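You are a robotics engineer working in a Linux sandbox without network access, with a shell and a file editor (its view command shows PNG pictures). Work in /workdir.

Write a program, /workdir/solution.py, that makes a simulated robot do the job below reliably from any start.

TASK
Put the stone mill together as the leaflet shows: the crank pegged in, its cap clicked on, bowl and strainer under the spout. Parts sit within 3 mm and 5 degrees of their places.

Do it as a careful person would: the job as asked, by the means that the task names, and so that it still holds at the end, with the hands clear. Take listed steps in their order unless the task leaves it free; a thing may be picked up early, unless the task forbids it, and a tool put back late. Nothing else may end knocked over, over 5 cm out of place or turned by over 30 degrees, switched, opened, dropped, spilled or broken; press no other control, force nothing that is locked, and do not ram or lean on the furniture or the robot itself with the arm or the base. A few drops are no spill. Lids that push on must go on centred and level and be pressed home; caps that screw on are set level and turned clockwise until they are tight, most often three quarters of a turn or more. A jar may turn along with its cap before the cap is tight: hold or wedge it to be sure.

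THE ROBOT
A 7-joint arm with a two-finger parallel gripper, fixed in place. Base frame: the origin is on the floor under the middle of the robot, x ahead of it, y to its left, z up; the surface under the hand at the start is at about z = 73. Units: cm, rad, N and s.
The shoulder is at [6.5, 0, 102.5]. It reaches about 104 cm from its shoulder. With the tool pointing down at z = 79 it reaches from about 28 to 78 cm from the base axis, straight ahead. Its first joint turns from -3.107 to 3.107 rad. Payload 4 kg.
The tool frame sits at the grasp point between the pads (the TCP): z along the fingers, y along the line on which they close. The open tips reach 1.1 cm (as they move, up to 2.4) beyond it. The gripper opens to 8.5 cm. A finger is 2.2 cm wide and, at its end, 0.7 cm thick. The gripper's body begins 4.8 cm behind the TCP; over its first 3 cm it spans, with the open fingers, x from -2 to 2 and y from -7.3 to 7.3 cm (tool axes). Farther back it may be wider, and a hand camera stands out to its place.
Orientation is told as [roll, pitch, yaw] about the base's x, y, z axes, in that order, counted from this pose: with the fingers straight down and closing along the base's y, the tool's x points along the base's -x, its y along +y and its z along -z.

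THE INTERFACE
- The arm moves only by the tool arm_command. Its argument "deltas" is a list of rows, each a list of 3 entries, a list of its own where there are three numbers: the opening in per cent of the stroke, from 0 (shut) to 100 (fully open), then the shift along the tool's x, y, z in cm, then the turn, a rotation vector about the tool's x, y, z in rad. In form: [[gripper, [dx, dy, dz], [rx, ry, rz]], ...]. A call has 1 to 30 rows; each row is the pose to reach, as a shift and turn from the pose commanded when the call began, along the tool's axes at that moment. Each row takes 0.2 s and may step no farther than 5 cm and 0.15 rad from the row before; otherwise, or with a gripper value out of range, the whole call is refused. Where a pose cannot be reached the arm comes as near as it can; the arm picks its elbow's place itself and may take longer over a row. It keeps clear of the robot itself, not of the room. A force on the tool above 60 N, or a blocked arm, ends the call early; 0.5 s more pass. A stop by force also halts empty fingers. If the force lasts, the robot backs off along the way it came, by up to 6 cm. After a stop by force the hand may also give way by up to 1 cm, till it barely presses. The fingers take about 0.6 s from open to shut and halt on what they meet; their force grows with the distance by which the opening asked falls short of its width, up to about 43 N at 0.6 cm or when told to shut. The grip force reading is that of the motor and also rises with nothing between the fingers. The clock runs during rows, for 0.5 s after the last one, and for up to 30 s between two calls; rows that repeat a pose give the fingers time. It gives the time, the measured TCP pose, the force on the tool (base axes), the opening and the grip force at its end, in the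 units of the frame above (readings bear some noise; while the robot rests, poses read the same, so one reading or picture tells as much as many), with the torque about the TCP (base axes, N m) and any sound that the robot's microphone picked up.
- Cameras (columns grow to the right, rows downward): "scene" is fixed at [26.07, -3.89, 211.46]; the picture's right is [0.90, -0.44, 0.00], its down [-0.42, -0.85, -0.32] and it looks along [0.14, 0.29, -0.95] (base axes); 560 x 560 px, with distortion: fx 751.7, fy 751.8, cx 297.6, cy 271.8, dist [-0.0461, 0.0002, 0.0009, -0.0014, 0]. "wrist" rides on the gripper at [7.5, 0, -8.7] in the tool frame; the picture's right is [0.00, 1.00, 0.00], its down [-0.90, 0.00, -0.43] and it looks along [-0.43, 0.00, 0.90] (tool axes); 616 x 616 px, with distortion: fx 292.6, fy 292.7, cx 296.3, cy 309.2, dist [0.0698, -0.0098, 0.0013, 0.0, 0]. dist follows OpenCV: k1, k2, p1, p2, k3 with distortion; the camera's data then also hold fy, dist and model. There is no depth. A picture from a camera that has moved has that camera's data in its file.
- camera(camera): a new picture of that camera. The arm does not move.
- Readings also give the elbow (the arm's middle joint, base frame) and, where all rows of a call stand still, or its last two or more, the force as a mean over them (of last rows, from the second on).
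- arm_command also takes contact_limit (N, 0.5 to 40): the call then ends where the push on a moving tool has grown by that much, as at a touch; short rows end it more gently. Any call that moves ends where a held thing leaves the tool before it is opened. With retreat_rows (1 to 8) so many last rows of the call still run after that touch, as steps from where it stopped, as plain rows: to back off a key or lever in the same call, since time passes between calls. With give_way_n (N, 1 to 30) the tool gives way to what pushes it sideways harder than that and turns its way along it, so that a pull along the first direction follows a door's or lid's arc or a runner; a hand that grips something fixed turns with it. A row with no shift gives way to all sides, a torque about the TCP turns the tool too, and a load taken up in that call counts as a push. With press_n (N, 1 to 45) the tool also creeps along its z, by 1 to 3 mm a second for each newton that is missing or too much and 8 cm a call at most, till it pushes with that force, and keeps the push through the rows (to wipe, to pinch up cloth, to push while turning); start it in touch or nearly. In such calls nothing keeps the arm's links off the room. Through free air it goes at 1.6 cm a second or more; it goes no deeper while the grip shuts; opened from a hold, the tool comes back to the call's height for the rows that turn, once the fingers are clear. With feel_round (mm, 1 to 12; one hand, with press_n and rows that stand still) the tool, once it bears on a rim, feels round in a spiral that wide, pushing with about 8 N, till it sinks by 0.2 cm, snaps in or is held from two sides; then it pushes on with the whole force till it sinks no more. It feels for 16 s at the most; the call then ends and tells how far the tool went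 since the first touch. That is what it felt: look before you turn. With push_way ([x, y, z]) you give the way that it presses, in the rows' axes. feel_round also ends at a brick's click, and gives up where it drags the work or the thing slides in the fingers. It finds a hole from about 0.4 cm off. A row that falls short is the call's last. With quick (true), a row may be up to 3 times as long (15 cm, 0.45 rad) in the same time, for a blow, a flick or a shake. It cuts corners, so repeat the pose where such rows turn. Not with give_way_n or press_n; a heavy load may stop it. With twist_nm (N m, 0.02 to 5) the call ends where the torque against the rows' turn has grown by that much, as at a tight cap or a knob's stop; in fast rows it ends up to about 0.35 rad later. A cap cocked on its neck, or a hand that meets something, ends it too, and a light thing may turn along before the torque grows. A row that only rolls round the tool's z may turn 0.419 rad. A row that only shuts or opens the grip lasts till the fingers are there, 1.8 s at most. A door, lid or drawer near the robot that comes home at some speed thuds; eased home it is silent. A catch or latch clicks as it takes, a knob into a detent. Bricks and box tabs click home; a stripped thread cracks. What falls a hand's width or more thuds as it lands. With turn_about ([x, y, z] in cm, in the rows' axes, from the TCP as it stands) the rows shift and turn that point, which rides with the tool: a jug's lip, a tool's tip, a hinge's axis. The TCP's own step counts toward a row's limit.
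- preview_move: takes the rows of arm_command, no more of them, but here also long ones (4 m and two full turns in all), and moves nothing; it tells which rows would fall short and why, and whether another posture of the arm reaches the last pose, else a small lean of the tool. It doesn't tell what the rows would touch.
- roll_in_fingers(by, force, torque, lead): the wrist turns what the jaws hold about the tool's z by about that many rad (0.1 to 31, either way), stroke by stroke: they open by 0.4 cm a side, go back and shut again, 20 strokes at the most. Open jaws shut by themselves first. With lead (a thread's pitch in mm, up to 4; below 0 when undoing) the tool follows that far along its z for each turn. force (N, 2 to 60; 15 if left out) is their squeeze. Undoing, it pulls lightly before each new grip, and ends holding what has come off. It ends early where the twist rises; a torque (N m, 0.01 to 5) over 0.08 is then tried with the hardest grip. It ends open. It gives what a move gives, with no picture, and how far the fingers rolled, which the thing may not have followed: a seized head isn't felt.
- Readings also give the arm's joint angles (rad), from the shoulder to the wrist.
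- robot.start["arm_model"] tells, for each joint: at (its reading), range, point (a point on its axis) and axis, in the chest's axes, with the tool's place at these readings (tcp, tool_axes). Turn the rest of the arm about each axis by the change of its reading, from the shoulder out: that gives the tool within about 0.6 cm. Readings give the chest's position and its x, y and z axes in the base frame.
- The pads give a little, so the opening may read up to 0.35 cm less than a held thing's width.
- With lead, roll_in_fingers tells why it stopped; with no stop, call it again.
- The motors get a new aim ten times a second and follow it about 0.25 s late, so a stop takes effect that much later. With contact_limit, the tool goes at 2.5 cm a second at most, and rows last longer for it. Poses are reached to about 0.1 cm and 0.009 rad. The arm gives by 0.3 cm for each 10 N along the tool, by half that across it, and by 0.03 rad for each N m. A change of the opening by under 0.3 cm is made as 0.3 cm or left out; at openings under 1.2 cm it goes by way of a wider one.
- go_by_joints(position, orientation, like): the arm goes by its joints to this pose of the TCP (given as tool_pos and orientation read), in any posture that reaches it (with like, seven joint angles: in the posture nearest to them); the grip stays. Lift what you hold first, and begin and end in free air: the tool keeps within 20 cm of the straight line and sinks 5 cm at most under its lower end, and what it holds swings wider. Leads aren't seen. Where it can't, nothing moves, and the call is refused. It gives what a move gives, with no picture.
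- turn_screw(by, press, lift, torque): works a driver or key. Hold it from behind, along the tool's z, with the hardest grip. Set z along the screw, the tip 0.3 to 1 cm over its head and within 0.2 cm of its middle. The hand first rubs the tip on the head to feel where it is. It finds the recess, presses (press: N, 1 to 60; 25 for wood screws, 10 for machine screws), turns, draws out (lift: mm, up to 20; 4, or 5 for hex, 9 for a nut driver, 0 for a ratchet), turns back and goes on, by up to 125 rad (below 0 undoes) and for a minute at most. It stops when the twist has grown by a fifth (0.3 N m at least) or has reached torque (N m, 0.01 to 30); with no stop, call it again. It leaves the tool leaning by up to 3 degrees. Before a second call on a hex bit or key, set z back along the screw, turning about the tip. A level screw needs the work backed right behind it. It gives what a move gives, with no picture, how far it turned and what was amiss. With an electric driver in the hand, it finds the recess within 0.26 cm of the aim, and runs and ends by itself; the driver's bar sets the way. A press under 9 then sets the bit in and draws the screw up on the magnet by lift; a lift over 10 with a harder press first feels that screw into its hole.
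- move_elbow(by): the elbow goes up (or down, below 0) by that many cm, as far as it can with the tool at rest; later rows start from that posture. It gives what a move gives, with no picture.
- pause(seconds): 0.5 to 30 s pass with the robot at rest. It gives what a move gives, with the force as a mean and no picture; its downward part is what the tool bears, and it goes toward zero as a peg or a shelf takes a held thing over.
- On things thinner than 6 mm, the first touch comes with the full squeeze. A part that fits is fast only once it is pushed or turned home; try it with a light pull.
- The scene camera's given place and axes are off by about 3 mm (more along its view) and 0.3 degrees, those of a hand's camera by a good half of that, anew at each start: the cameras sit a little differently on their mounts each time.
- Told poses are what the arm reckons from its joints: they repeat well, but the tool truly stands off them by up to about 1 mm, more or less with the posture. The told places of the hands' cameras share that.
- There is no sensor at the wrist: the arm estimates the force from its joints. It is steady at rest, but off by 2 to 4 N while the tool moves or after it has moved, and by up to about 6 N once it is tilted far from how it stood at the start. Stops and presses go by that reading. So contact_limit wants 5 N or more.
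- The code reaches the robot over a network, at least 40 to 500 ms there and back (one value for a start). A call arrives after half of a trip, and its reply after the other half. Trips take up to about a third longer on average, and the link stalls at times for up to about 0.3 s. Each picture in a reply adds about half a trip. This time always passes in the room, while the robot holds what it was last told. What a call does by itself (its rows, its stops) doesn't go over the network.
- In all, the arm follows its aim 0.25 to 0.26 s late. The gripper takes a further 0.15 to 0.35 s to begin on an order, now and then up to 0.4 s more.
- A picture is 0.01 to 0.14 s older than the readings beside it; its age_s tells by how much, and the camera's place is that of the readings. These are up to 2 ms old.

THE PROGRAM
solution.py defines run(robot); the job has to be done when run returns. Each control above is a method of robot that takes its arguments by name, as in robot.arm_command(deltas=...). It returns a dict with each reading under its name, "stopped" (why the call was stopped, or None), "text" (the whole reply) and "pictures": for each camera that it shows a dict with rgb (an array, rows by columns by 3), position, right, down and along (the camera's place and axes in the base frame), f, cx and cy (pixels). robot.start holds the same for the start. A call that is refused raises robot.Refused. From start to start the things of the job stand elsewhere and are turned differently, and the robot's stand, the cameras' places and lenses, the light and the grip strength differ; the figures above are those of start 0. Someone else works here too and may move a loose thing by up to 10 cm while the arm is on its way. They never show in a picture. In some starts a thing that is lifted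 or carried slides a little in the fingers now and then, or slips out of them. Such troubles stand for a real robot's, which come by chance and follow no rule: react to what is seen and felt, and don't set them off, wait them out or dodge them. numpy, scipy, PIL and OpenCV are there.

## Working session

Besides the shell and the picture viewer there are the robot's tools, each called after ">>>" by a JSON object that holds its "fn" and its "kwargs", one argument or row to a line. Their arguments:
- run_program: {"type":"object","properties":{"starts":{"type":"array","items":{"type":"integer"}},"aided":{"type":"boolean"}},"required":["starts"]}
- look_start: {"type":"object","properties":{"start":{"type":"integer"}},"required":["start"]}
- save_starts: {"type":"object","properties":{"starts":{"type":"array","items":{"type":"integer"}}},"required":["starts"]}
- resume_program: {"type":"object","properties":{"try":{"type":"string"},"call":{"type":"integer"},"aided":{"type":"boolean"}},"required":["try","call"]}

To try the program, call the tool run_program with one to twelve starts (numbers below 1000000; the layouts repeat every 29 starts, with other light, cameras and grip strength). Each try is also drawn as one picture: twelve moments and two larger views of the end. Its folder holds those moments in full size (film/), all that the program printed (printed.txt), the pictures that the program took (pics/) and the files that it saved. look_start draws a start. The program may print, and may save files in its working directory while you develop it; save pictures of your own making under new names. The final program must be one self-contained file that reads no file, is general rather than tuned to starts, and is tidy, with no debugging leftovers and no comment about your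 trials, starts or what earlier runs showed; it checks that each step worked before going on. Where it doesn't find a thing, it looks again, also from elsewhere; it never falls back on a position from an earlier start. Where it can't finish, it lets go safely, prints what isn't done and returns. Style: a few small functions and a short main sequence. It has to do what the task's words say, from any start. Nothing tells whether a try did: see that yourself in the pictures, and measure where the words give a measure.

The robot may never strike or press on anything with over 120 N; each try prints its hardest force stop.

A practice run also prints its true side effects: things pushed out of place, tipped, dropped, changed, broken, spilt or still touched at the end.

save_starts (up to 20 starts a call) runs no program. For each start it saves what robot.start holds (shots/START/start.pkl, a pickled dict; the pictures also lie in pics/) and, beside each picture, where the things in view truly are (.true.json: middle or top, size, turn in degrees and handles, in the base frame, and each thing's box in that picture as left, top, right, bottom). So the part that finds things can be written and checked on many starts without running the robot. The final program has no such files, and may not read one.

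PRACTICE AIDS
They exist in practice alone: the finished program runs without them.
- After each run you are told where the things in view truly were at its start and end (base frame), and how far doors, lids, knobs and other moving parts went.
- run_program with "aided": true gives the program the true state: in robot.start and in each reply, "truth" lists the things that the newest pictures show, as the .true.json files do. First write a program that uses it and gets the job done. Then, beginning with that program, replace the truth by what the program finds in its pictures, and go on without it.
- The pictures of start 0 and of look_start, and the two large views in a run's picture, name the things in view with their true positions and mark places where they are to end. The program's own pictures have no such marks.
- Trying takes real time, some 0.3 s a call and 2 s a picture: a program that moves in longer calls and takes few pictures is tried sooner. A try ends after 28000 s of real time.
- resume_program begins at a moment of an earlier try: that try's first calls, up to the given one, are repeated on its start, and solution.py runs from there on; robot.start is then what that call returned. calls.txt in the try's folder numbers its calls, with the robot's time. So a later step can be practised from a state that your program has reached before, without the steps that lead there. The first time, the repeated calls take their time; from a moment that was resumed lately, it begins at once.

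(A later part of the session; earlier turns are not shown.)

```bash
cd /workdir && ls && wc -l src/*.py && cat src/a_geometry.py src/b_things.py
```

```text
__pycache__
dev
pics
runs
shots
solution.py
src
start0
  148 src/a_geometry.py
  158 src/b_things.py
  179 src/c_vision.py
  154 src/d_arm.py
  352 src/e_bench.py
  242 src/f_plan.py
  538 src/g_steps.py
 1771 total
"""Puts the stone mill together in the order of its leaflet. Units: cm, rad, N."""
import re
from collections import Counter, defaultdict, namedtuple
from contextlib import suppress
from functools import cached_property, lru_cache

import cv2
import numpy as np
from scipy import ndimage
from scipy.spatial import KDTree
from scipy.spatial.transform import Rotation

X, Y, UP = np.eye(3)
TABLE = 73.0


# ---------------------------------------------------------------- geometry

def unit(v):
    return v / (np.linalg.norm(v, axis=-1, keepdims=True) + 1e-12)


def spin(vector):
    return Rotation.from_rotvec(vector).as_matrix()


def turn_of(matrix):
    return Rotation.from_matrix(matrix).as_rotvec()


def heading(angle):
    return np.array([np.cos(angle), np.sin(angle), 0.0])


def wrap(angle):
    return (angle + np.pi) % (2 * np.pi) - np.pi


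def around(count):
    return np.arange(count) * 2 * np.pi / count


def spread(points, count):
    """So many of the points, each as far as can be from those before it."""
    chosen = [points[KDTree(points).query(points.mean(0))[1]]]
    while len(chosen) < count:
        chosen.append(points[KDTree(chosen).query(points)[0].argmax()])
    return np.array(chosen)


class Pose:
    """A frame. pose(points) maps points out of it, a * b chains, pose + v shifts."""

    def __init__(self, p=(0, 0, 0), R=np.eye(3)):
        self.p, self.R = np.array(p, float), np.array(R, float)

    def __call__(self, points):
        return np.asarray(points, float) @ self.R.T + self.p

    def __mul__(self, other):
        return Pose(self(other.p), self.R @ other.R)

    def __add__(self, shift):
        return Pose(self.p + shift, self.R)

    def inv(self):
        return Pose(-self.R.T @ self.p, self.R.T)

    def nudged(self, step):
        return Pose(self.p + step[:3], spin(step[3:]) @ self.R)

    def turned(self, vector, about):
        return Pose(about + spin(vector) @ (self.p - about), spin(vector) @ self.R)

    @property
    def yaw(self):
        return np.arctan2(self.R[1, 0], self.R[0, 0])

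    @property
    def tilt(self):
        return np.arccos(np.clip(self.R[2, 2], -1, 1))


def upright(p, yaw=0.0):
    return Pose(p, spin(UP * yaw))


def hand(p, yaw, lean=0.0):
    """Tool pose, fingers down, with the camera side toward yaw and the tips leaning to it."""
    return Pose(p, spin(UP * yaw) @ np.diag([1.0, -1, -1]) @ spin(Y * lean))


FACETS = np.array([heading(a) * np.cos(e) + UP * np.sin(e) for a in around(16)
                   for e in np.radians([-55, -27, 0, 27, 55])] + [UP, -UP])


class Solid:
    """A convex piece: its corner points, and planes that enclose them."""

    def __init__(self, points, colour=None):
        self.points, self.colour = np.array(points, float), colour
        self.bounds = (self.points @ FACETS.T).max(0)
        self.middle = (self.points.max(0) + self.points.min(0)) / 2
        self.radius = np.linalg.norm(self.points - self.middle, axis=1).max()

    def stretch(self, start, rays, margin=0.0):
        """Where each line start + t * ray enters and leaves the solid, swollen by the margin."""
        slope = rays @ FACETS.T + 1e-9
        meet = (self.bounds + margin - start @ FACETS.T) / slope
        return np.where(slope < 0, meet, -np.inf).max(-1), np.where(slope > 0, meet, np.inf).min(-1)

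    def hides(self, eye, points, margin):
        """Which points lie behind the solid as seen from the eye."""
        rays = points - eye
        hidden = np.linalg.norm(np.cross(unit(rays), self.middle - eye), axis=1) < self.radius + margin
        if hidden.any():
            enter, leave = self.stretch(eye, rays[hidden], margin)
            hidden[hidden] = enter.clip(0) < leave.clip(None, 1)
        return hidden

    def filling(self, spacing):
        """A lattice of points that fills the solid."""
        axes = [np.linspace(a, b, int((b - a) / spacing) + 2) for a, b in zip(self.points.min(0), self.points.max(0))]
        points = np.stack(np.meshgrid(*axes), -1).reshape(-1, 3)
        return points[(points @ FACETS.T - self.bounds).max(1) < 0.01]


def ring(radius, z, x=0.0, y=0.0, count=64):
    a = around(count)
    return np.c_[x + radius * np.cos(a), y + radius * np.sin(a), np.full(count, z)]


def lathe(colour, *profile):
    return Solid(np.vstack([ring(r, z) for r, z in profile]), colour)


def pit(radius, z, x=0.0):
    """The dark mouth of a hole in a top face, or in the bottom face if z is 0."""
    return Solid(np.vstack([ring(radius, z + out if z else -out, x) for out in (0.03, 0.04)]), "dark")


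def slab(colour, x0, x1, half, z0, z1, corner=0.15, bevel=0.1):
    levels = ((z0, bevel), (z0 + bevel, 0), (z1 - bevel, 0), (z1, bevel))
    return Solid(np.vstack([ring(corner - cut, z, x, y, 12) for z, cut in levels
                            for x in (x0 + corner, x1 - corner)
                            for y in (corner - half, half - corner)]), colour)


# ---------------------------------------------------------------- the things

Shape = namedtuple("Shape", "solids marks mouth", defaults=[(), None])

# Each thing stands on z = 0 of its frame. Marks are the rims of holes and steps; those inside show through the mouth.
SHAPES = {
    "bed": Shape([slab("wood", -9.5, 20.5, 8.8, 0, 2, 1, 0.15),
                  lathe("grey", (8.05, 7.8), (8.35, 8.1), (8.35, 11), (7.95, 11.4)),
                  lathe("grey", (4.98, 11), (4.98, 11.8)),
                  slab("grey", 7, 11.6, 1.73, 9, 11.4, 0.3, 0.2)],
                 [ring(4.98, 11.8), ring(1.05, 11.8), ring(2.5, 2, 14.7),
                  slab(None, -9.45, 20.45, 8.75, 1.95, 1.95, 1, 0).points]),
    "block": Shape([slab("wood", -9, 9, 2.5, 0, 2.4, 0.4), pit(1.2, 2.4, 6.4)], [ring(0.45, 2.4, -2.8)]),
    "bush": Shape([lathe("bronze", (0.9, 0), (1, 0.1), (1, 2.1), (0.9, 2.2))],
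                  [ring(0.6, 0), ring(0.6, 2.2)]),
    "pin": Shape([lathe("steel", (0.4, 0), (0.5, 0.1), (0.5, 4.3), (0.4, 4.4)),
                  lathe("grey", (0.4, -0.01), (0.4, 0)), lathe("grey", (0.4, 4.4), (0.4, 4.41))]),
    "stone": Shape([lathe("grey", (4.85, 0), (5, 0.15), (5, 5.2), (4.8, 5.4)),
                    pit(1.2, 5.4, 2.7), pit(0.44, 5.4, -3.55), pit(1.2, 0, 2.7), pit(1.1, 0)],
                   [np.array([[-4.9, y, z] for y in (-1.03, 1.03) for z in (2.2, 4.25)])]),
    "crank": Shape([slab("pale", -4.4, 1.77, 1.3, 0, 1.95, 0.25), slab("pale", 1.4, 4.4, 0.97, 0, 1.95)],
                   [ring(0.72, 1.95, -3), ring(0.5, 1.95, 3.17)]),
    "peg": Shape([lathe("red", (0.3, 0), (0.38, 0.08), (0.38, 3.08)),
                  lathe("red", (0.79, 3.08), (0.79, 4.1), (0.62, 4.28))]),
    "spindle": Shape([lathe("pale", (0.5, 0), (0.6, 0.1), (0.6, 1.8)),
                      lathe("pale", (1, 1.8), (1, 2.25)),
                      lathe("pale", (0.6, 2.25), (0.6, 8), (0.5, 8.1))]),
    "grip": Shape([lathe("red", (1.12, 0), (1.3, 0.18), (1.3, 4.82), (1.12, 5))],
                  [ring(0.79, 0), ring(0.79, 5)]),
    "cap": Shape([lathe("pale", (1.09, 0), (1.09, 1.28), (0.88, 1.5)), pit(0.63, 0)]),
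    "hopper": Shape([lathe("pale", (1.08, 0), (1.08, 1.2)),
                     lathe("pale", (1.48, 1.2), (2.69, 3.6), (2.69, 4.6))], [ring(2.4, 4.6)]),
    "bowl": Shape([lathe("blue", (2.3, 0), (3.95, 2.2), (4.35, 4.2))],
                  [ring(4.03, 4.2), ring(2.02, 0.95)], pit(3.9, 4.2)),
    "strainer": Shape([lathe("steel", (1.8, 0), (3.5, 2), (3.5, 2.1)),
                       lathe("steel", (4.56, 2.05), (4.56, 2.19)),
                       slab("pale", 4.35, 7.55, 0.8, 2.07, 2.95)], [ring(3.6, 2.19)]),
}
ROUND = ("bush", "pin", "peg", "spindle", "grip", "cap", "hopper", "bowl")
DISHES = ("bowl", "strainer")
REVERSIBLE = ("bush", "pin", "grip", "crank")

# The ways a thing can rest on a flat top, as turns in degrees about its x and y.
RESTS = {"stone": [(0, 0), (180, 0)], "crank": [(0, 0), (90, 0), (0, -90)],
         "bush": [(0, 0), (0, 90)], "pin": [(0, 0), (0, 90)], "grip": [(0, 0), (0, 90)],
         "peg": [(0, 0), (0, 82), (0, 180)], "spindle": [(0, 0), (0, 94)],
         "cap": [(0, 0), (0, 90), (0, 180)], "hopper": [(0, 0), (0, 25), (0, 66), (0, 88), (0, 180)],
         "bowl": [(0, 0), (0, 180)], "strainer": [(0, 0), (0, 20), (0, 173)]}

# The things in the order in which they are best found, and the block's holes for some of them.
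THINGS = ("bed", "block", "strainer", "stone", "bowl", "crank", "hopper",
          "spindle", "grip", "bush", "cap", "peg", "pin")
HOMES = {"pin": Pose([-7, 0, 0.4]), "spindle": Pose([1.4, 0, 0.6]), "hopper": Pose([6.4, 0, 1.2])}

# How the crank hangs in its socket once it is let go.
SAG = Pose(UP * -0.08).turned(-0.02 * Y, np.array([1.77, 0, 1]))

Part = namedtuple("Part", "name parent place depth width tips waist way", defaults=[None, -UP])

# In the leaflet's order. place: in the parent's frame. depth: how far the part goes in, along way.
# width: between the fingers. tips: how high over the part's foot they end. waist: where to hold it to turn it over.
PARTS = [
    Part("bush", "bed", Pose([0, 0, 10.4]), 1.4, 2.0, 1.55, 1.25),
    Part("pin", "bush", Pose(), 2.2, 1.0, 2.6, 2.4),
    Part("stone", "bed", Pose([0, 0, 11.8]), 3.0, 7.2, 3.2),
    Part("crank", "stone", Pose([-6.72, 0, 2.27]) * SAG, 2.7, 2.6, 0.35, 0.97, X),
    Part("peg", "stone", Pose([-3.55, 0, 2.5]), 2.9, 1.58, 3.25, 3.6),
    Part("spindle", "crank", Pose([-3, 0, 0.1]), 1.85, 1.2, 4.4, 4.6),
    Part("grip", "spindle", Pose([0, 0, 2.28]), 5.85, 2.6, 2.4, 2.5),
    Part("cap", "spindle", Pose([0, 0, 7.35]), 0.8, 2.18, 0.35, 1.0),
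    Part("hopper", "stone", Pose([2.7, 0, 4.2]), 1.2, 5.38, 2.9, 4.1),
    Part("bowl", "bed", Pose([14.7, 0, 1.55]), 0.5, 0.4, 2.4),
    Part("strainer", "bowl", Pose([0, 0, 2.2]), 2.1, 1.6, 1.3),
]
PART = {part.name: part for part in PARTS}

# Parts that could leave their places again, each with the later part that hides or locks it.
UNSECURED = {"strainer": None, "bowl": "strainer", "hopper": None, "grip": "cap", "spindle": "grip",
             "peg": None, "crank": "peg", "pin": "stone", "bush": "pin"}

# The stone is held with one finger in its feed hole. The other is across the stone, or here on the near rim.
STONE_BY_RIM = PART["stone"]._replace(width=1.8, tips=3.6)


@lru_cache(None)
def corners(name):
    return np.vstack([solid.points for solid in SHAPES[name].solids])


def middle(name):
    return (corners(name).max(0) + corners(name).min(0)) / 2


def coloured(name, pose):
    """The solids of a thing whose colours can be relied on. The pin mirrors things, and gleams only on top."""
    solids = SHAPES[name].solids
    return solids if name != "pin" else solids[1:] if abs(pose.R[2, 2]) > 0.7 else solids[:1]


@lru_cache(None)
def resting_poses(name):
    """The thing in each way that it can rest on z = 0, with its middle over the origin."""
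    poses = [Pose(R=spin(np.radians([*rest, 0]))) for rest in RESTS.get(name, [(0, 0)])]
    return [pose + -np.r_[pose(middle(name))[:2], pose(corners(name))[:, 2].min()] for pose in poses]


def directions(name, rest, count):
    """The turns about the vertical that make a difference to a thing that rests so."""
    return around(1 if name in ROUND and abs(rest.R[2, 2]) > 0.999 else count)


def equivalents(name, pose, flips=False):
    """The poses in which a thing fills the same space as in this one."""
    poses = [pose, pose * Pose().turned(np.pi * X, middle(name))][:1 + (flips and name in REVERSIBLE)]
    if name not in ROUND:
        return poses
    return [each * upright([0, 0, 0], np.arctan2(each.R[2, 1], each.R[2, 0]) + yaw)
            for each in poses for yaw in around(24)]


def turned_like(name, pose, model):
    """The pose that fills the same space as this one and is turned most like the model."""
    pose = min(equivalents(name, pose, flips=True), key=lambda each: (model.inv() * each).tilt)
    return pose * upright([0, 0, 0], (pose.inv() * model).yaw) if name in ROUND else pose


def tip_reach(width):
    """How far the finger tips stand beyond the TCP at this opening."""
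    return 2.4 - 1.3 * (width / 8.5) ** 2


@lru_cache(None)
def gripper(width):
    """Solids in the tool frame: the two pads, the linkage, the body and the camera."""
    tip = tip_reach(width)
    face = np.vstack([ring(0.49, 0, x, tip - 0.49, 16)[:, :2] for x in (-0.61, 0.61)]
                     + [[[-1.1, tip - 3.75], [1.1, tip - 3.75]]])
    pads = [Solid([[x, side * (width / 2 + y), z] for x, z in face for y in (0, 0.66)])
            for side in (-1, 1)]
    knuckle = [(0.5, 1.9), (0.85, 1.9), (3.1, 4.9), (3.1, 5.6), (0.5, 5.6)]
    links = [Solid([[x, side * (width / 2 + y), tip - back] for x in (-1.35, 1.35)
                    for y, back in knuckle]) for side in (-1, 1)]
    links += [Solid([[x, side * y, z] for x in (-2, 2) for y, z in
                     ((width / 2 + 0.3, tip - 4), (width / 2 + 3.1, tip - 5), (6.3, -7), (0.6, -7))])
              for side in (-1, 1)]
    return pads + links + [slab(None, -2, 2, 4, -8, -4.8),
                           lathe(None, (4.4, -36), (4.4, -8.5)),
                           slab(None, 4, 10.2, 2, -14, -8.3), slab(None, 4, 8.2, 4.8, -18, -14.5)]


@lru_cache(None)
def gripper_points(width):
    """Points all over the gripper: those of the pads, of the linkage and body, and of the wrist and camera."""
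    solids = gripper(width)
    return [np.vstack([np.vstack([spread(solid.points, 12), solid.filling(spacing)]) for solid in group])
            for group, spacing in ((solids[:2], 0.8), (solids[2:7], 1.3), (solids[7:], 2.0))]
```

```bash
cd /workdir && cat src/d_arm.py src/e_bench.py
```

```text
# ---------------------------------------------------------------- the arm

SHOULDER = np.array([6.0, 0.0, 102.5])
UPPER_ARM, FOREARM, HAND = 42.08, 31.43, 31.0
LONGEST_SPAN = 72.9
TOOL_AT_ZERO = np.diag([-1.0, 1, -1])
OPEN = 8.5
MAST_AZIMUTH = 1.15  # Farther left than this, an upright upper arm would meet the head of the robot's mast.


class Trouble(Exception):
    """A step did not go as it should."""


class Failure(Exception):
    """The job cannot be finished."""


def span_to(tool):
    return np.linalg.norm(tool(-HAND * UP) - SHOULDER)


def posture(tool):
    """Joint angles that reach this pose with the elbow up, or None."""
    wrist, span = tool(-HAND * UP) - SHOULDER, span_to(tool)
    if not 26 < span < LONGEST_SPAN:
        return None
    base = np.arctan2(wrist[1], wrist[0])
    elbow = np.arccos((span ** 2 - UPPER_ARM ** 2 - FOREARM ** 2) / (2 * UPPER_ARM * FOREARM))
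    lift = np.arccos(wrist[2] / span) - np.arctan2(FOREARM * np.sin(elbow), UPPER_ARM + FOREARM * np.cos(elbow))
    R = (spin(UP * base) @ spin(Y * (lift + elbow))).T @ tool.R
    roll, bend, twist = np.arctan2(R[1, 2], R[0, 2]), np.arccos(R[2, 2]), np.arctan2(R[2, 1], R[2, 0])
    if bend > 1.95 or abs(roll) > 2.0 or abs(twist) > 2.85 or base > MAST_AZIMUTH + 0.05 and -0.05 < lift < 0.42:
        return None
    return [base, lift, 0.0, elbow, -roll, bend, twist]


def within_reach(tool):
    """The same TCP, with the wrist leaned toward the shoulder as far as that needs."""
    across = unit(np.cross(tool.p - SHOULDER, UP))
    for _ in range(200):
        if span_to(tool) < LONGEST_SPAN:
            break
        tool = tool.turned(across * 0.004, tool.p)
    return tool


def to_polar(tool):
    """Radius, azimuth, height, lean (two numbers) and twist of the tool about the arm's base."""
    x, y, _ = tool.p - SHOULDER
    azimuth = np.arctan2(y, x)
    R = spin(-UP * azimuth) @ tool.R
    lean = unit(np.cross(-UP, R[:, 2])) * np.arccos(np.clip(-R[2, 2], -1, 1))
    return np.array([np.hypot(x, y), azimuth, tool.p[2], lean[0], lean[1], Pose(R=spin(-lean) @ R).yaw])


def from_polar(radius, azimuth, z, lean_x, lean_y, twist):
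    R = spin(UP * azimuth) @ spin([lean_x, lean_y, 0]) @ hand([0, 0, 0], twist).R
    return Pose(SHOULDER * X + radius * heading(azimuth) + UP * z, R)


def between(start, goal, stride):
    """Poses on the straight way from start to goal, the goal included."""
    step = np.r_[goal.p - start.p, turn_of(goal.R @ start.R.T)]
    count = int(max(np.linalg.norm(step[:3]) / stride, np.linalg.norm(step[3:]) / 0.11)) + 1
    return [start.nudged(step * k / count) for k in range(1, count + 1)]


def eye_of(picture):
    axes = np.array([picture["right"], picture["down"], picture["along"]]).T
    return Pose(picture["position"], spin(turn_of(axes)))


class Arm:
    """Moves the tool to poses in the base frame.

    held: the pose of the part in the fingers, if there is one. clicked: whether something was heard to snap home.
    """

    def __init__(self, robot):
        self.robot, self.opening, self.held, self.clicked = robot, OPEN, None, False
        self.note(robot.start)
        self.mount = self.told_mount = self.pose.inv() * eye_of(robot.start["pictures"]["wrist"])

    def listen(self, reply):
        self.clicked |= bool(re.search("heard.*(snap|click)", reply["text"]))

    def note(self, reply):
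        self.pose = Pose(reply["tool_pos"], Rotation.from_euler("xyz", reply["orientation"]).as_matrix() @ TOOL_AT_ZERO)
        self.width, self.reply = reply["grip_width"], reply
        self.listen(reply)
        if self.held and self.slipped():
            raise Trouble("it slipped out of the fingers")

    def slipped(self):
        return "left the tool" in str(self.reply["stopped"]) or self.width < 0.1

    def send(self, poses, **options):
        rows = [[float(self.opening / OPEN * 100), step.p.tolist(), turn_of(step.R).tolist()]
                for step in (self.pose.inv() * pose for pose in poses)]
        self.note(self.robot.arm_command(deltas=rows, **options))

    def follow(self, poses, **options):
        """Runs through the poses and tells whether the arm got to the last one."""
        while poses:
            rows = between(self.pose, poses[0], 4.5) + poses[1:]
            rows, poses = rows[:29], rows[29:]
            self.send(rows + rows[-1:], **options)
            if self.reply["stopped"] or np.linalg.norm(self.pose.p - rows[-1].p) > 1.5:
                return False
        return True

    def line(self, goal, stride=2.0, **options):
        return self.follow(between(self.pose, goal, stride), **options)

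    def press(self, way, force, poses=()):
        poses = [self.pose, *poses]
        self.send(poses + poses[-1:] * 7, press_n=force, push_way=(way @ self.pose.R).tolist())

    def twisted(self):
        """Whether the wrist has flipped over, which leaves its joints little room."""
        roll, bend = self.reply["joint angles"][4:6]
        return bend < 0 or abs(roll) > 2.3

    def raise_elbow(self):
        """Brings the elbow back up if it has drifted aside."""
        if abs(wrap(self.reply["joint angles"][2])) > 0.6:
            with suppress(self.robot.Refused):
                self.note(self.robot.move_elbow(by=10))

    def swing(self, goal):
        """Goes to a pose in free air by the joints, with the elbow up."""
        angles = Rotation.from_matrix(goal.R @ TOOL_AT_ZERO).as_euler("xyz")
        self.note(self.robot.go_by_joints(position=goal.p.tolist(), orientation=angles.tolist(),
                                          like=[float(a) for a in posture(goal)]))

    def grip(self, opening):
        self.opening = min(opening, OPEN)
        if opening:
            self.held = None
        self.send([self.pose] * 2)

    def picture(self):
        """A picture of the wrist camera. Its axes tell how the tool is turned more finely than the readings do."""
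        reply = self.robot.camera(camera="wrist")
        self.listen(reply)
        picture = reply["pictures"]["wrist"]
        self.pose = Pose(self.pose.p, eye_of(picture).R @ self.told_mount.R.T)
        return picture

    def look(self):
        return View(self.picture(), self.pose, self.mount, self.width)


# ---------------------------------------------------------------- what stands where

CELL, CORNER, CELLS = 0.25, np.array([-50.0, -80.0]), 720
MARGINS = (0.25, 0.75, 2.0)
LEDGE_HEIGHT, LEDGE_WIDTH = TABLE + 33, 8.0


def map_at(grid, points):
    cells = ((points[..., :2] - CORNER) / CELL).astype(int).clip(0, CELLS - 1)
    return grid[cells[..., 0], cells[..., 1]]


class Relief:
    """A height map of things, and copies in which they are widened by each of the MARGINS."""

    def __init__(self, ground, solids):
        self.heights = ground.copy()
        for solid, pose in solids:
            cells = ((pose(solid.points)[:, :2] - CORNER) / CELL).astype(int).clip(0, CELLS - 1)
            (i0, j0), (i1, j1) = cells.min(0), cells.max(0) + 1
            feet = np.dstack([*((np.mgrid[i0:i1, j0:j1] + 0.5) * CELL + CORNER[:, None, None]),
                              np.zeros((i1 - i0, j1 - j0))])
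            enter, leave = solid.stretch(pose.inv()(feet), pose.R[2])
            patch = self.heights[i0:i1, j0:j1]
            np.maximum(patch, np.where(enter < leave, leave, TABLE), out=patch)
        self.widened = [cv2.dilate(self.heights, cv2.getStructuringElement(
            cv2.MORPH_ELLIPSE, (int(2 * margin / CELL) + 1,) * 2)) for margin in MARGINS]

    def sunk(self, points, margin):
        """How deep the deepest of these points is in the widened things."""
        return (map_at(self.widened[MARGINS.index(margin)], points) - points[..., 2]).max(-1)

    def gaps(self, level):
        """A map of the distance to the nearest thing that rises over this level; it is below 0 within one."""
        free = self.heights < level
        return (ndimage.distance_transform_edt(free) - ndimage.distance_transform_edt(~free)) * CELL


class Bench:
    """The table and the poses of the things, as last seen.

    site: the bed's pose, as seen from several sides. lost: the things that have to be found again.
    alarms: how often each was missed in passing. decoys: the poses in which each seemed to be but was not.
    """

    def __init__(self):
        self.poses, self.mounted, self.lost = {}, {"bed"}, set()
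        self.alarms, self.decoys = Counter(), defaultdict(list)
        self.site, self.table, self.half_length, self.azimuth = Pose(), Pose(), np.inf, 0.0
        self.ground = np.full((CELLS, CELLS), TABLE, np.float32)

    def solids(self, without=None):
        return [(solid, pose) for name, pose in self.poses.items() if name != without
                for solid in SHAPES[name].solids]

    def relief(self, without=None, floor=TABLE):
        return Relief(self.ground.clip(floor), self.solids(without))

    def inboard(self, points):
        """How far points are from the table's ends, where walls and ledges may be."""
        return self.half_length - abs(self.table.inv()(points)[..., 1])

    def depth(self, points):
        """How far points are from the table's front edge and ends."""
        return np.minimum(self.inboard(points), self.table.inv()(points)[..., 0])

    def fouls_wall(self, points):
        return (self.inboard(points) < np.where(points[..., 2] > LEDGE_HEIGHT, LEDGE_WIDTH, 1.5)).any()

    def misled(self, name, pose):
        """How often a thing was looked for in vain near this pose."""
        return sum(np.linalg.norm(pose(middle(name)) - decoy(middle(name))) < 2 for decoy in self.decoys[name])

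    def to_do(self):
        return [part for part in PARTS if part.name not in self.mounted]

    def place_of(self, part):
        """Where a part belongs. The stone makes up for the crank's play, the strainer for half of the bowl's."""
        bed, place = self.poses["bed"], self.poses[part.parent] * part.place
        if part.name == "stone" and "spindle" in self.mounted:
            x, y, _ = self.poses["stone"].inv()(self.poses["spindle"].p)
            return place * upright([0, 0, 0], -y / x)
        if part.name == "strainer":
            return upright((place.p + bed(PART["bowl"].place(part.place.p))) / 2, bed.yaw)
        return place

    def move(self, name, pose):
        """Notes a thing's new pose; what is mounted on it or stuck in it goes along."""
        riders = [part.name for part in PARTS if part.parent == name and part.name in self.mounted]
        if name == "block":
            riders = [rider for rider, home in HOMES.items()
                      if np.linalg.norm(self.poses[rider].p - self.poses[name](home.p)) < 1]
        for rider in riders:
            self.move(rider, pose * self.poses[name].inv() * self.poses[rider])
        self.poses[name] = Pose(pose.p, spin(turn_of(pose.R)))


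def table_grid(spacing, centre=SHOULDER, radius=105):
    steps = np.arange(-radius, radius, spacing)
    offsets = np.stack(np.meshgrid(steps, steps), -1).reshape(-1, 2)
    offsets = offsets[np.linalg.norm(offsets, axis=1) < radius]
    return np.c_[centre[:2] + offsets, np.full(len(offsets), TABLE)]


def find_table(views):
    """A frame in the middle of the table's front edge, x pointing across it, and half the length seen."""
    grid, green = table_grid(0.7), False
    for view in views:
        chance, shown = lookup(cv2.erode(view.chances["table"], np.ones((5, 5))), view.project(grid))
        green = green | (shown & (chance > 0.7))
    points = grid[green]
    points = points[KDTree(points).query_ball_point(points, 3, return_length=True) > 20]
    yaw = max(around(720), key=lambda a: ((points - SHOULDER) @ heading(a)).min())
    local = upright([0, 0, 0], -yaw)(points)
    low, high = local.min(0), local.max(0)
    return upright([0, 0, 0], yaw) * Pose([low[0], (low[1] + high[1]) / 2, TABLE]), (high[1] - low[1]) / 2


def map_clutter(bench, views):
    """A height map of whatever else hides the table. It is taken to rise steeply from its near side."""
    cells = np.mgrid[0:160, -200:200].transpose(1, 2, 0) / 2
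    points = bench.table(np.dstack([cells, np.zeros(cells.shape[:2])]))
    free = hidden = card = False
    for view in views:
        known = np.zeros(view.rgb.shape[:2], np.uint8)
        for solid, pose in bench.solids() + view.blinds:
            cv2.fillConvexPoly(known, cv2.convexHull(view.project(pose(solid.points)).astype(np.int32)), 1)
        pixels, known = view.project(points), cv2.dilate(known, np.ones((9, 9)))
        flat, shown = lookup(view.chances["table"] + view.chances["card"], pixels)
        free |= shown & (flat > 0.7)
        card |= shown & (lookup(view.chances["card"], pixels)[0] > 0.5)
        hidden |= shown & (lookup(known, pixels)[0] == 0)
    hidden = ndimage.binary_opening(hidden & ~ndimage.binary_opening(free, iterations=2), iterations=3)
    heights = np.zeros(hidden.shape, np.float32)
    for row in range(1, len(heights)):
        heights[row] = hidden[row] * (ndimage.maximum_filter1d(heights[row - 1], 3) + 1).clip(2, 28)
    cells = np.mgrid[0:CELLS, 0:CELLS].transpose(1, 2, 0) * CELL + CORNER
    index = (bench.table.inv()(np.dstack([cells, np.zeros((CELLS, CELLS))]))[..., :2] * 2 + [0, 200]).T
    return TABLE + ndimage.map_coordinates(np.maximum(heights, np.float32(0.1) * card), index, order=0).T


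# ---------------------------------------------------------------- finding things

ABSENT, FOUND, FAIR, LIKELY, CERTAIN = 0.15, 0.3, 0.45, 0.6, 0.85
SAMPLES = 24

Match = namedtuple("Match", "pose score")


@lru_cache(None)
def insides(solid):
    """Points all through a solid, clear of its surface."""
    shrink = max(0.7, 1 - 2 / solid.radius)
    return solid.middle + shrink * (spread(solid.filling(solid.radius / 7), 2 * SAMPLES) - solid.middle)


@lru_cache(None)
def probes(name, rest):
    """For each colour of a resting thing: points that show it from above, and points just beside those."""
    solids, found = coloured(name, rest), []
    sky = rest.inv()(UP * 1e4)
    for colour in dict.fromkeys(solid.colour for solid in solids):
        inner, outer = [], []
        for solid in (s for s in solids if s.colour == colour):
            rim, normals = contour(solid.points, rest(solid.points)[:, :2] * 20)
            outer.append(rim + normals @ rest.R[:2] * (0.5 + 0.05 * solid.radius))
            inner.append(insides(solid))
        inner, outer = np.vstack(inner), np.vstack(outer)
        for solid in solids:
            if solid.colour == colour:
                outer = outer[~solid.hides(sky, outer - 30 * rest.R[2], 0.3)]
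            else:
                inner = inner[~solid.hides(sky, inner, 0.0)]
        if len(inner):
            found.append((colour, rest(spread(inner, SAMPLES)), rest(spread(outer, SAMPLES))))
    return found


def unclaimed(view, colour, others):
    """Where the view shows this material outside of the things already known. On stone, steel shows by its gleam."""
    chance = view.chances[colour].copy()
    if colour == "steel":
        chance = np.maximum(unclaimed(view, "grey", others), view.chances["gleam"])
    for solid, pose in others:
        if solid.colour == colour or (solid.colour, colour) == ("steel", "grey"):
            pixels = view.project(pose(solid.points)).astype(np.int32)
            cv2.fillConvexPoly(chance, cv2.convexHull(pixels), 0)
    return chance


def share(view, chance, points):
    """The mean chance over each row of points; less if few of them are in the picture."""
    values, shown = lookup(chance, view.project(points))
    return (values * shown).sum(-1) / np.maximum(shown.sum(-1), 0.6 * shown.shape[-1])


def guesses(views, name, rest, spots, others):
    """The poses in which a thing's colours agree best with the pictures, each with the views that show it best."""
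    size = np.ptp(corners(name), axis=0).max()
    turns = [upright([0, 0, 0], yaw) for yaw in directions(name, rest, 36 if size > 12.5 else 16)]
    maps = [{colour: unclaimed(view, colour, others) for colour, _, _ in probes(name, rest)} for view in views]
    turned = [(colour, np.array([turn(inner) for turn in turns]), np.array([turn(outer) for turn in turns]))
              for colour, inner, outer in probes(name, rest)]

    def contrast(which, spots, count):
        return np.array([sum(share(view, chance[colour], spots[:, None] + inner[which, :count])
                             - share(view, chance[colour], spots[:, None] + outer[which, :count])
                             for colour, inner, outer in turned) for view, chance in zip(views, maps)])

    def agreed(scores):
        return np.sort(scores, 0)[-2:].mean(0)

    hearts = spots[:, None] + rest(middle(name)) + ring(size / 12, 0, count=5)
    spots = spots[agreed([share(view, sum(chance.values()), hearts) for view, chance in zip(views, maps)]) > 0.2]
    which, spots = np.repeat(np.arange(len(turns)), len(spots)), np.tile(spots, (len(turns), 1))
    for count, keep in ((6, 3000), (SAMPLES, 200)):
        scores = contrast(which, spots, count)
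        best = np.argsort(-agreed(scores))[:keep]
        which, spots, scores = which[best], spots[best], scores[:, best]
    kept = []
    for index, spot, score in zip(which, spots, scores.T):
        pose = turns[index] * rest + spot
        if len(kept) < 4 and all(apart(name, pose, other) > 1 + size / 8 for other, _ in kept):
            kept.append((pose, [views[v] for v in np.argsort(-score)[:3]]))
    return kept


def apart(name, a, b):
    """How far two poses of a thing differ at its ends."""
    ends = corners(name)[::7] * (UP if name in ROUND else 1)
    return np.linalg.norm(a(ends) - b(ends), axis=1).max()


def colour_match(views, name, pose, others):
    """How well a thing's colours fill its outline and end there, from 0 to 1."""
    shape, within, beyond = SHAPES[name], {}, []
    known = others + [(solid, pose) for solid in shape.solids]
    for view in views:
        points, normals, colours = outline(view, shape, pose, others)
        chances = {**view.chances, "steel": unclaimed(view, "steel", others)} if name == "pin" else view.chances
        grazing = abs(unit(view.eye.p - pose.p) @ pose.R[:, 2]) < 0.5
        solids = [solid for solid in coloured(name, pose) if not (grazing and solid.colour == "dark")]
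        for solid in solids:
            inner = pose(insides(solid))
            inner = inner[view.sees(inner, others + [(s, pose) for s in shape.solids if s.colour != solid.colour])]
            within.setdefault(solid, []).extend(lookup(chances[solid.colour], view.project(inner))[0])
        for colour in set(colours) & {solid.colour for solid in solids}:
            pixels, outward = view.project(pose(points))[colours == colour], normals[colours == colour]
            within.setdefault("rim", []).extend(lookup(chances[colour], pixels - 2 * outward)[0])
            beyond.extend(lookup(unclaimed(view, colour, known), pixels + 3 * outward)[0])
    shares = [np.log(np.mean(values) + 0.02) for values in within.values() if len(values) > 8]
    return float(np.clip(1.3 * np.exp(np.mean(shares)) - np.mean(beyond), 0, 1)) if shares and beyond else 0.0


def loose_slack(name, pose, shift, lift, tilt, yaw):
    """Slack for a thing that rests somewhere: it may be off, tilted or turned about its middle."""
    arm = pose.p - pose(middle(name))
    return ([np.r_[move, 0, 0, 0] for move in (shift * X, shift * Y, lift * UP)]
            + [np.r_[np.cross(turn, arm), turn] for turn in (tilt * X, tilt * Y, yaw * UP)])


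def judge(views, name, pose, others, slack, reaches=(8, 5, 3, 2, 2)):
    """Fits a thing near this pose. Returns the pose and how well edges and colour agree, from 0 to 1."""
    pose, support = fit(views, SHAPES[name], pose, slack, others, reaches)
    return Match(pose, support * colour_match(views, name, pose, others))


def best_of(matches):
    return max(matches, key=lambda match: match.score, default=Match(None, 0.0))


def first_or_best(matches, enough):
    """The first match if it is good enough, which spares working out the others."""
    first = next(matches)
    return first if first.score > enough else best_of([first, *matches])


def lookalikes(name, pose):
    """The pose, and another that is easily taken for it."""
    if name == "crank":
        return [pose, pose * Pose().turned(np.pi * UP, middle(name))]
    if name == "cap" and abs(pose.R[2, 2]) > 0.9:
        return [pose, pose * Pose().turned(np.pi * X, middle(name))]
    if name == "hopper" and 0.05 < pose.tilt < 0.6:
        return [pose, pose.turned(np.cross(pose.R[:, 2], UP), pose(4.3 * UP))]
    return [pose]


def in_sight(view, name, pose, others):
    """The share of a thing that the view shows."""
    return view.sees(pose(np.vstack([insides(solid) for solid in SHAPES[name].solids])), others).mean()


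def refit(bench, views, name, pose, shift):
    """Fits a loose thing that is within about this shift of the pose. Little of it in sight counts against it."""
    others, reaches = bench.solids(without=name), (4 + 6 * shift, 3 + 3 * shift, 4, 2, 2)
    tilt = 0.06 if name == "hopper" else 0.1 / np.ptp(corners(name), axis=0).max()
    matches = [judge(views, name, each, others, loose_slack(name, each, shift, 0.12, tilt, 0.15), reaches)
               for each in lookalikes(name, pose)]
    # A cap with its hole up also fits when taken as upright, so a sight of the hole weighs more.
    hole_up = [name == "cap" and match.pose.tilt > 3 for match in matches]
    pose, score = matches[np.argmax([match.score * (1 + 0.6 * up) for match, up in zip(matches, hole_up)])]
    return Match(pose, score * min(1, 2.5 * max(in_sight(view, name, pose, others) for view in views)))


def detect(bench, views, name, near=SHOULDER, radius=90, standing=False):
    """The likeliest pose of a loose thing in these views, standing or in any way that it can rest."""
    size, best = np.ptp(corners(name), axis=0), Match(None, 0.0)
    if name in HOMES and "block" in bench.poses:
        best = refit(bench, views, name, bench.poses["block"] * HOMES[name], 0.1)
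    if name == "bed" and name in bench.poses:
        best = refit(bench, views, name, bench.poses[name], 0.3)
    if best.score > FAIR:
        return best
    spacing = np.clip(np.sort(size)[1] / 6, 0.3, 2)
    spots = table_grid(spacing, near, radius)
    spots = spots[(bench.depth(spots) > 0) & (map_at(cv2.dilate(bench.ground, np.ones((17, 17))), spots) < TABLE + 5)]
    spots[:, 2] = map_at(bench.relief(without=name).heights, spots) if size.max() < 9 else TABLE
    for rest in resting_poses(name)[:1 if standing else None]:
        if best.score > LIKELY:
            spots = spots[np.linalg.norm(spots - best.pose.p, axis=1) < size.max()]
        matches = [refit(bench, shown, name, pose, spacing)
                   for pose, shown in guesses(views, name, rest, spots, bench.solids(without=name))]
        found = best_of(match._replace(score=match.score * 0.7 ** bench.misled(name, match.pose)) for match in matches)
        best = found if found.score > best.score + 0.03 else best
        if best.score > CERTAIN:
            break
    return best


def detect_all(bench, views, least):
    """Notes the things that match this well and returns the others' names. Each one found helps with the rest."""
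    for name in 2 * THINGS:
        if name not in bench.poses and (name not in HOMES or "block" in bench.poses):
            match = detect(bench, views, name, standing=least > FOUND)
            if match.score > least:
                bench.poses[name] = match.pose
    return [name for name in THINGS if name not in bench.poses]


def take_stock(bench, views, but=None):
    """Notes as lost the loose things that these views should show close by in their old places, and do not."""
    for name in set(THINGS) - (bench.mounted - {"bed"}) - {but}:
        pose, others = bench.poses[name], bench.solids(without=name)
        shown = [view for view in views if np.linalg.norm((view.eye.p - pose.p)[:2]) < 30
                 and in_sight(view, name, pose, others) > (0.3 if name == "bed" else 0.7)]
        slack = loose_slack(name, pose, 0.4, 0.12, 0.02, 0.1)
        if shown and bench.alarms[name] < 2 and fit(shown, SHAPES[name], pose, slack, others)[1] < 0.5:
            bench.lost.add(name)
            bench.alarms[name] += 1
```

```bash
cd /workdir && cat src/f_plan.py
```

```text
# ---------------------------------------------------------------- planning grasps and ways

LEANS = np.radians([0, 10, -10, 20, -20, 30, -30])
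BOWL_SLOPE = 0.16
CLEARANCE = 2.5
DRAGGING = 2.0

# pose: the part's, turned to suit. grasp: the tool in the part's frame. width: between the fingers.
# The part is mounted, unless there is a target to set it down at or a shift to slide it by.
Plan = namedtuple("Plan", "cost pose grasp width target shift", defaults=[None] * 5)
NO_PLAN = Plan(np.inf)


def cheapest(plans):
    return min(plans, key=lambda plan: plan.cost, default=NO_PLAN)


def pinch(point, yaw, lean, width):
    """The tool pose that has the ends of the pads at this point."""
    return hand(point, yaw, lean) * Pose(UP * (0.5 - tip_reach(width)))


def mounting_grasps(part):
    """Ways to hold a part so that it can go into its place."""
    def at(x, y, yaw, lean):
        return pinch([x, y, part.tips + 0.5 + 0.61 * abs(np.sin(lean))], yaw, lean, part.width)

    if part.name == "stone":
        x = (5 - part.width / 2) * (1 if part is STONE_BY_RIM else -1)
        return [at(x, 0, side * np.pi / 2, 0) for side in (-1, 1)]
    if part.name == "bowl":
        return [at(0, 4 * side, 0, lean).turned(-side * BOWL_SLOPE * X, np.array([0, 4 * side, 3.2]))
                for side in (-1, 1) for lean in LEANS]
    x = {"crank": -2.2, "strainer": 6.0}.get(part.name, 0)
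    return [at(x, 0, yaw, lean) for yaw in (0, np.pi)[:1 + (part.name not in ROUND)] for lean in LEANS]


def turning_grasps(part):
    """Ways to hold a part by its waist from any side, or else by its ends, each with the width between the fingers."""
    waist, length = UP * part.waist, corners(part.name)[:, 2].max()
    grasps = [(pinch(waist, yaw, lean, part.width), part.width) for yaw in (0, np.pi) for lean in around(48)]
    if length < 7 and part.name != "hopper":
        grasps += [(Pose(UP * length / 2, spin(X * np.pi / 2)) * pinch([x, 0, 0], yaw, lean, length), length)
                   for x in (0, 0.5, -0.5, 0.9, -0.9) for yaw in (0, np.pi)
                   for lean in around(1 if part.name in ROUND else 48)]
    return grasps


def opening_for(width):
    return width and min(OPEN, max(width + 1.6, 2.4))


def effort(bench, relief, tool, width, rise):
    """How awkward it is to have the tool here on a part this wide; endless if it cannot be."""
    joints = tool.R[2, 2] < -0.35 and abs(tool.R[2, 1]) < 0.3 and posture(tool + UP * rise) and posture(tool)
    if not joints:
        return np.inf
    pads, links, rest = map(tool, gripper_points(round(opening_for(width), 1)))
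    pads = np.vstack([pads, tool(gripper_points(round(width, 1))[0])])
    if (max(relief.sunk(pads, 0.25) + 0.05, relief.sunk(links, 0.25) + 0.3, relief.sunk(rest, 0.75) + 0.5) > 0
            or bench.fouls_wall(rest) or bench.fouls_wall(rest + UP * 10)):
        return np.inf
    crowding = sum(np.clip(relief.sunk(points, margin) + room, 0, 1)
                   for points, margin, room in ((pads, 0.75, 0.1), (links, 0.75, 1), (links, 2.0, 0), (rest, 2.0, 2)))
    span, wrist_radius = span_to(tool + UP * rise), np.hypot(*(tool(-HAND * UP) - SHOULDER)[:2])
    strain = 0.1 * joints[6] ** 2 + 0.3 * joints[4] ** 2 + 0.3 * max(0, span - 70) + 0.3 * max(0, 26 - wrist_radius)
    return crowding + strain + 1.5 * (np.pi - tool.tilt)


def overload(tool):
    """The cost of holding the stone with the tool here. Far out, the shoulder cannot bear it."""
    return 0.4 * max(0, to_polar(tool)[0] - 64) ** 2


def best_stone_place(bench, relief, part, grasp):
    """The stone may go on turned, to spare shoulder and wrist. It is then turned home, with a new grasp if need be."""
    plans = []
    for sense in (1, -1):
        blocked = False
        for angle in around(24)[:13]:
            pose = bench.place_of(part) * upright([0, 0, 0], sense * angle)
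            blocked |= effort(bench, relief, pose * grasp, part.width, 0) == np.inf
            cost = effort(bench, relief, pose * grasp, part.width, part.depth + 1) + overload(pose * grasp)
            plans.append(Plan(cost + angle + (angle > 0) + 4 * blocked, pose))
    return cheapest(plans)


def free_turn(bench, tool, width, angle):
    """The turn nearest to this angle, either way round, that the tool can give the stone on its pin."""
    relief, reached = bench.relief(without="stone"), []
    for goal in (angle, angle - 2 * np.pi * np.sign(angle)):
        turns = np.linspace(0, goal, int(abs(goal) / 0.13) + 2)
        free = [effort(bench, relief, tool.turned(UP * turn, bench.poses["stone"].p), width, 0) < np.inf
                for turn in turns[1:-1]]
        if all(free):
            return goal
        reached.append(turns[free.index(False)])
    return min(reached, key=lambda turn: abs(wrap(angle - turn)))


def best_place(bench, relief, part, grasp):
    """The easiest turn of a part in its place for this grasp."""
    if part is PART["stone"]:
        return best_stone_place(bench, relief, part, grasp)
    rise = part.depth + 1 if part.way[2] else 0
    return cheapest(Plan(effort(bench, relief, pose * grasp, part.width, rise), pose)
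                    for pose in equivalents(part.name, bench.place_of(part)))


def plan_mounting(bench, relief, part):
    """The grasp that serves best both where the part lies and where it goes."""
    best, poses = NO_PLAN, equivalents(part.name, bench.poses[part.name], flips=True)
    for grasp in mounting_grasps(part):
        taking = cheapest(Plan(effort(bench, relief, pose * grasp, part.width, 1), pose, grasp, part.width)
                          for pose in poses)
        if taking.cost < best.cost:
            blind = grasp.R[0, 0] * {"crank": -1, "strainer": 1}.get(part.name, 0) > 0
            cost = taking.cost + 3 * blind + best_place(bench, relief, part, grasp).cost
            best = cheapest([best, taking._replace(cost=cost)])
    return best


def ways_to_lift(bench, relief, part, pose):
    """The easiest form of each turning grasp, drawn up where the pads would meet the table."""
    plans, poses = [], equivalents(part.name, pose, flips=True)
    for grasp, width in turning_grasps(part):
        options = []
        for each in poses:
            tool = each * grasp
            if tool.R[2, 2] < -0.35 and abs(tool.R[2, 1]) < 0.3:
                pads = tool(gripper_points(round(width, 1))[0])
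                lift = max(0, relief.sunk(pads, 0.25) + 0.12)
                if pads[:, 2].min() + lift < each(UP * part.waist)[2] - 0.25:
                    tool += UP * lift
                    options.append(Plan(effort(bench, relief, tool, width, 3), each, each.inv() * tool, width))
        plans.append(cheapest(options))
    return [plan for plan in plans if plan.cost < np.inf]


def free_spots(bench, relief, near):
    """A few open places on the table that the arm reaches well."""
    spots = table_grid(1.0, radius=68)
    room = np.minimum(map_at(relief.gaps(TABLE + 0.05), spots), bench.depth(spots) - 3)
    appeal = (room.clip(None, 11) - 0.03 * np.linalg.norm(spots - near, axis=1)
              - 0.3 * (abs(np.hypot(*(spots - SHOULDER)[:, :2].T) - 52) - 8).clip(0))
    chosen = []
    for _ in range(3):
        chosen.append(spots[appeal.argmax()])
        appeal[np.linalg.norm(spots - chosen[-1], axis=1) < 10] = -np.inf
    return chosen


def ways_down(bench, relief, plans, rests, spots):
    """The plans with each target at which their grasp can set the part down, easiest first."""
    targets = [(upright(spot, yaw) * rest, 0.5 * rank) for rank, spot in enumerate(spots)
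               for rest in rests for yaw in around(16)]
    found = [cheapest(plan._replace(target=target, cost=plan.cost + extra
                                    + effort(bench, relief, target * plan.grasp + UP * 0.1, plan.width, 3))
                      for plan in plans) for target, extra in targets]
    return sorted((plan for plan in found if plan.cost < np.inf), key=lambda plan: plan.cost)


def plan_righting(bench, relief, part):
    """A move that stands the part up in an open place, or else one after which that can be done."""
    pose, rests = bench.poses[part.name], resting_poses(part.name)
    spots, plans = free_spots(bench, relief, pose.p), ways_to_lift(bench, relief, part, pose)
    direct = cheapest(ways_down(bench, relief, plans, rests[:1], spots))
    if direct.cost < np.inf:
        return direct
    for plan in ways_down(bench, relief, plans, rests[1:], spots):
        if ways_down(bench, relief, ways_to_lift(bench, relief, part, plan.target), rests[:1], spots[:1]):
            return plan
    return NO_PLAN


def slides(relief, start):
    """The straight shifts toward the robot along which the stone meets nothing."""
    shifts = []
    for bearing in to_polar(start)[1] + np.radians(range(-75, 76, 15)):
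        track = -heading(bearing) * np.arange(1.5, 17, 1.5)[:, None]
        clear = relief.sunk(ring(5, TABLE + 0.05, *start.p[:2]) + track[:, None], 0.75) < 0
        shifts += list(track[np.logical_and.accumulate(clear)])
    return shifts


def plan_hooking(bench, relief, part):
    """The open fingers hook behind the stone to draw it nearer, in two moves if need be."""
    def outlook(pose):
        lifting = min(effort(bench, relief, pose * grasp, part.width, 1) + overload(pose * grasp)
                      for grasp in mounting_grasps(part))
        return min([lifting] + [DRAGGING + 1 + overload(pose + 0.8 * shift) for shift in slides(relief, pose)])

    stone, best = bench.poses["stone"], NO_PLAN
    for cost, shift in sorted(((outlook(stone + shift) + 0.05 * np.linalg.norm(shift), shift)
                               for shift in slides(relief, stone)), key=lambda pair: pair[0]):
        for lean in np.radians(range(0, 50, 5)) if DRAGGING + cost < best.cost else ():
            behind = upright(stone.p, np.arctan2(-shift[1], -shift[0]))
            tool = behind * hand([5.3, 0, 5.3], 0, lean) * Pose([1.1, 0, 2 - tip_reach(5)])
            hooking = np.mean([effort(bench, relief, tool + shift * k, 3.4, 2) for k in (0, 0.5, 1)])
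            best = cheapest([best, Plan(DRAGGING + cost + hooking, stone, stone.inv() * tool, 3.4, shift=shift)])
    return best


def plan_sliding(bench, relief, part):
    """The shut fingers press on a part that is hemmed in or far out, and draw it into the open."""
    pose = bench.poses[part.name]
    body = pose(corners(part.name))
    gaps = relief.gaps(body[:, 2].min() + 0.5)
    shifts = np.array([heading(bearing) * np.arange(0, 8.5, 0.5)[:, None] for bearing in around(24)])
    moved = body + shifts[:, :, None]
    room = np.minimum(map_at(gaps, moved), bench.depth(moved) - 2).min(2)
    free = np.logical_and.accumulate(room > min(room[0, 0], 1) - CELL, axis=1)
    far = (np.linalg.norm((pose.p + shifts - SHOULDER)[..., :2], axis=2) - 62).clip(0)
    gain = np.where(free, room.clip(None, 5) - 0.3 * far - 0.1 * np.linalg.norm(shifts, axis=2), -np.inf)
    shift = shifts.reshape(-1, 3)[gain.argmax()]
    spot = pose(UP * 0.5) if part.name in DISHES else np.r_[pose(middle(part.name))[:2], body[:, 2].max()]
    tools = [pinch(spot + UP * 0.5, yaw, lean, 0) for yaw in around(16) for lean in LEANS if shift.any()]
    return cheapest(Plan(sum(effort(bench, relief, tool + shift * k, 0, 2) for k in (0, 0.5, 1)),
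                         pose, pose.inv() * tool, 0, shift=shift) for tool in tools)


def route(bench, relief, start, goal, points, stride):
    """Poses that take the tool round the base to the goal, with these points of its frame clear of everything."""
    a, b = to_polar(start), to_polar(goal)
    change = abs(b - a)
    count = int(max(np.hypot(change[0], change[1] * max(a[0], b[0])) / 2.2, (change[1] + change[3:].sum()) / 0.1)) + 2
    even, options = np.linspace(0, 1, count), []
    late, early = even ** 3, 1 - (1 - even) ** 3
    for swinging, turning, dip in ((even, even, 0), (even, late, 0), (even, early, 0), (late, even, 0),
                                   (early, even, 0), (even, even, 8), (even, even, 16)):
        track = a + (b - a) * np.c_[even, swinging, even, turning, turning, turning]
        track[:, 0] -= dip * np.sin(np.pi * even)
        lifts = [relief.sunk(from_polar(*place)(points), 2.0) + CLEARANCE for place in track]
        floor = ndimage.maximum_filter1d(track[:, 2] + np.clip(lifts, 0, None), 3)
        track[:, 2] = np.minimum(np.maximum.accumulate(floor), np.maximum.accumulate(floor[::-1])[::-1])
        poses = [within_reach(from_polar(*place)) for place in track]
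        faults = sum(bench.fouls_wall(pose(points)) + (not posture(pose)) for pose in poses)
        options.append((20 * faults + 0.3 * track[:, 2].max() + 0.1 * dip + (turning is not swinging), poses))
    poses = [start] + min(options, key=lambda option: option[0])[1] + [goal]
    return [within_reach(pose) for pair in zip(poses, poses[1:]) for pose in between(*pair, stride)]
```

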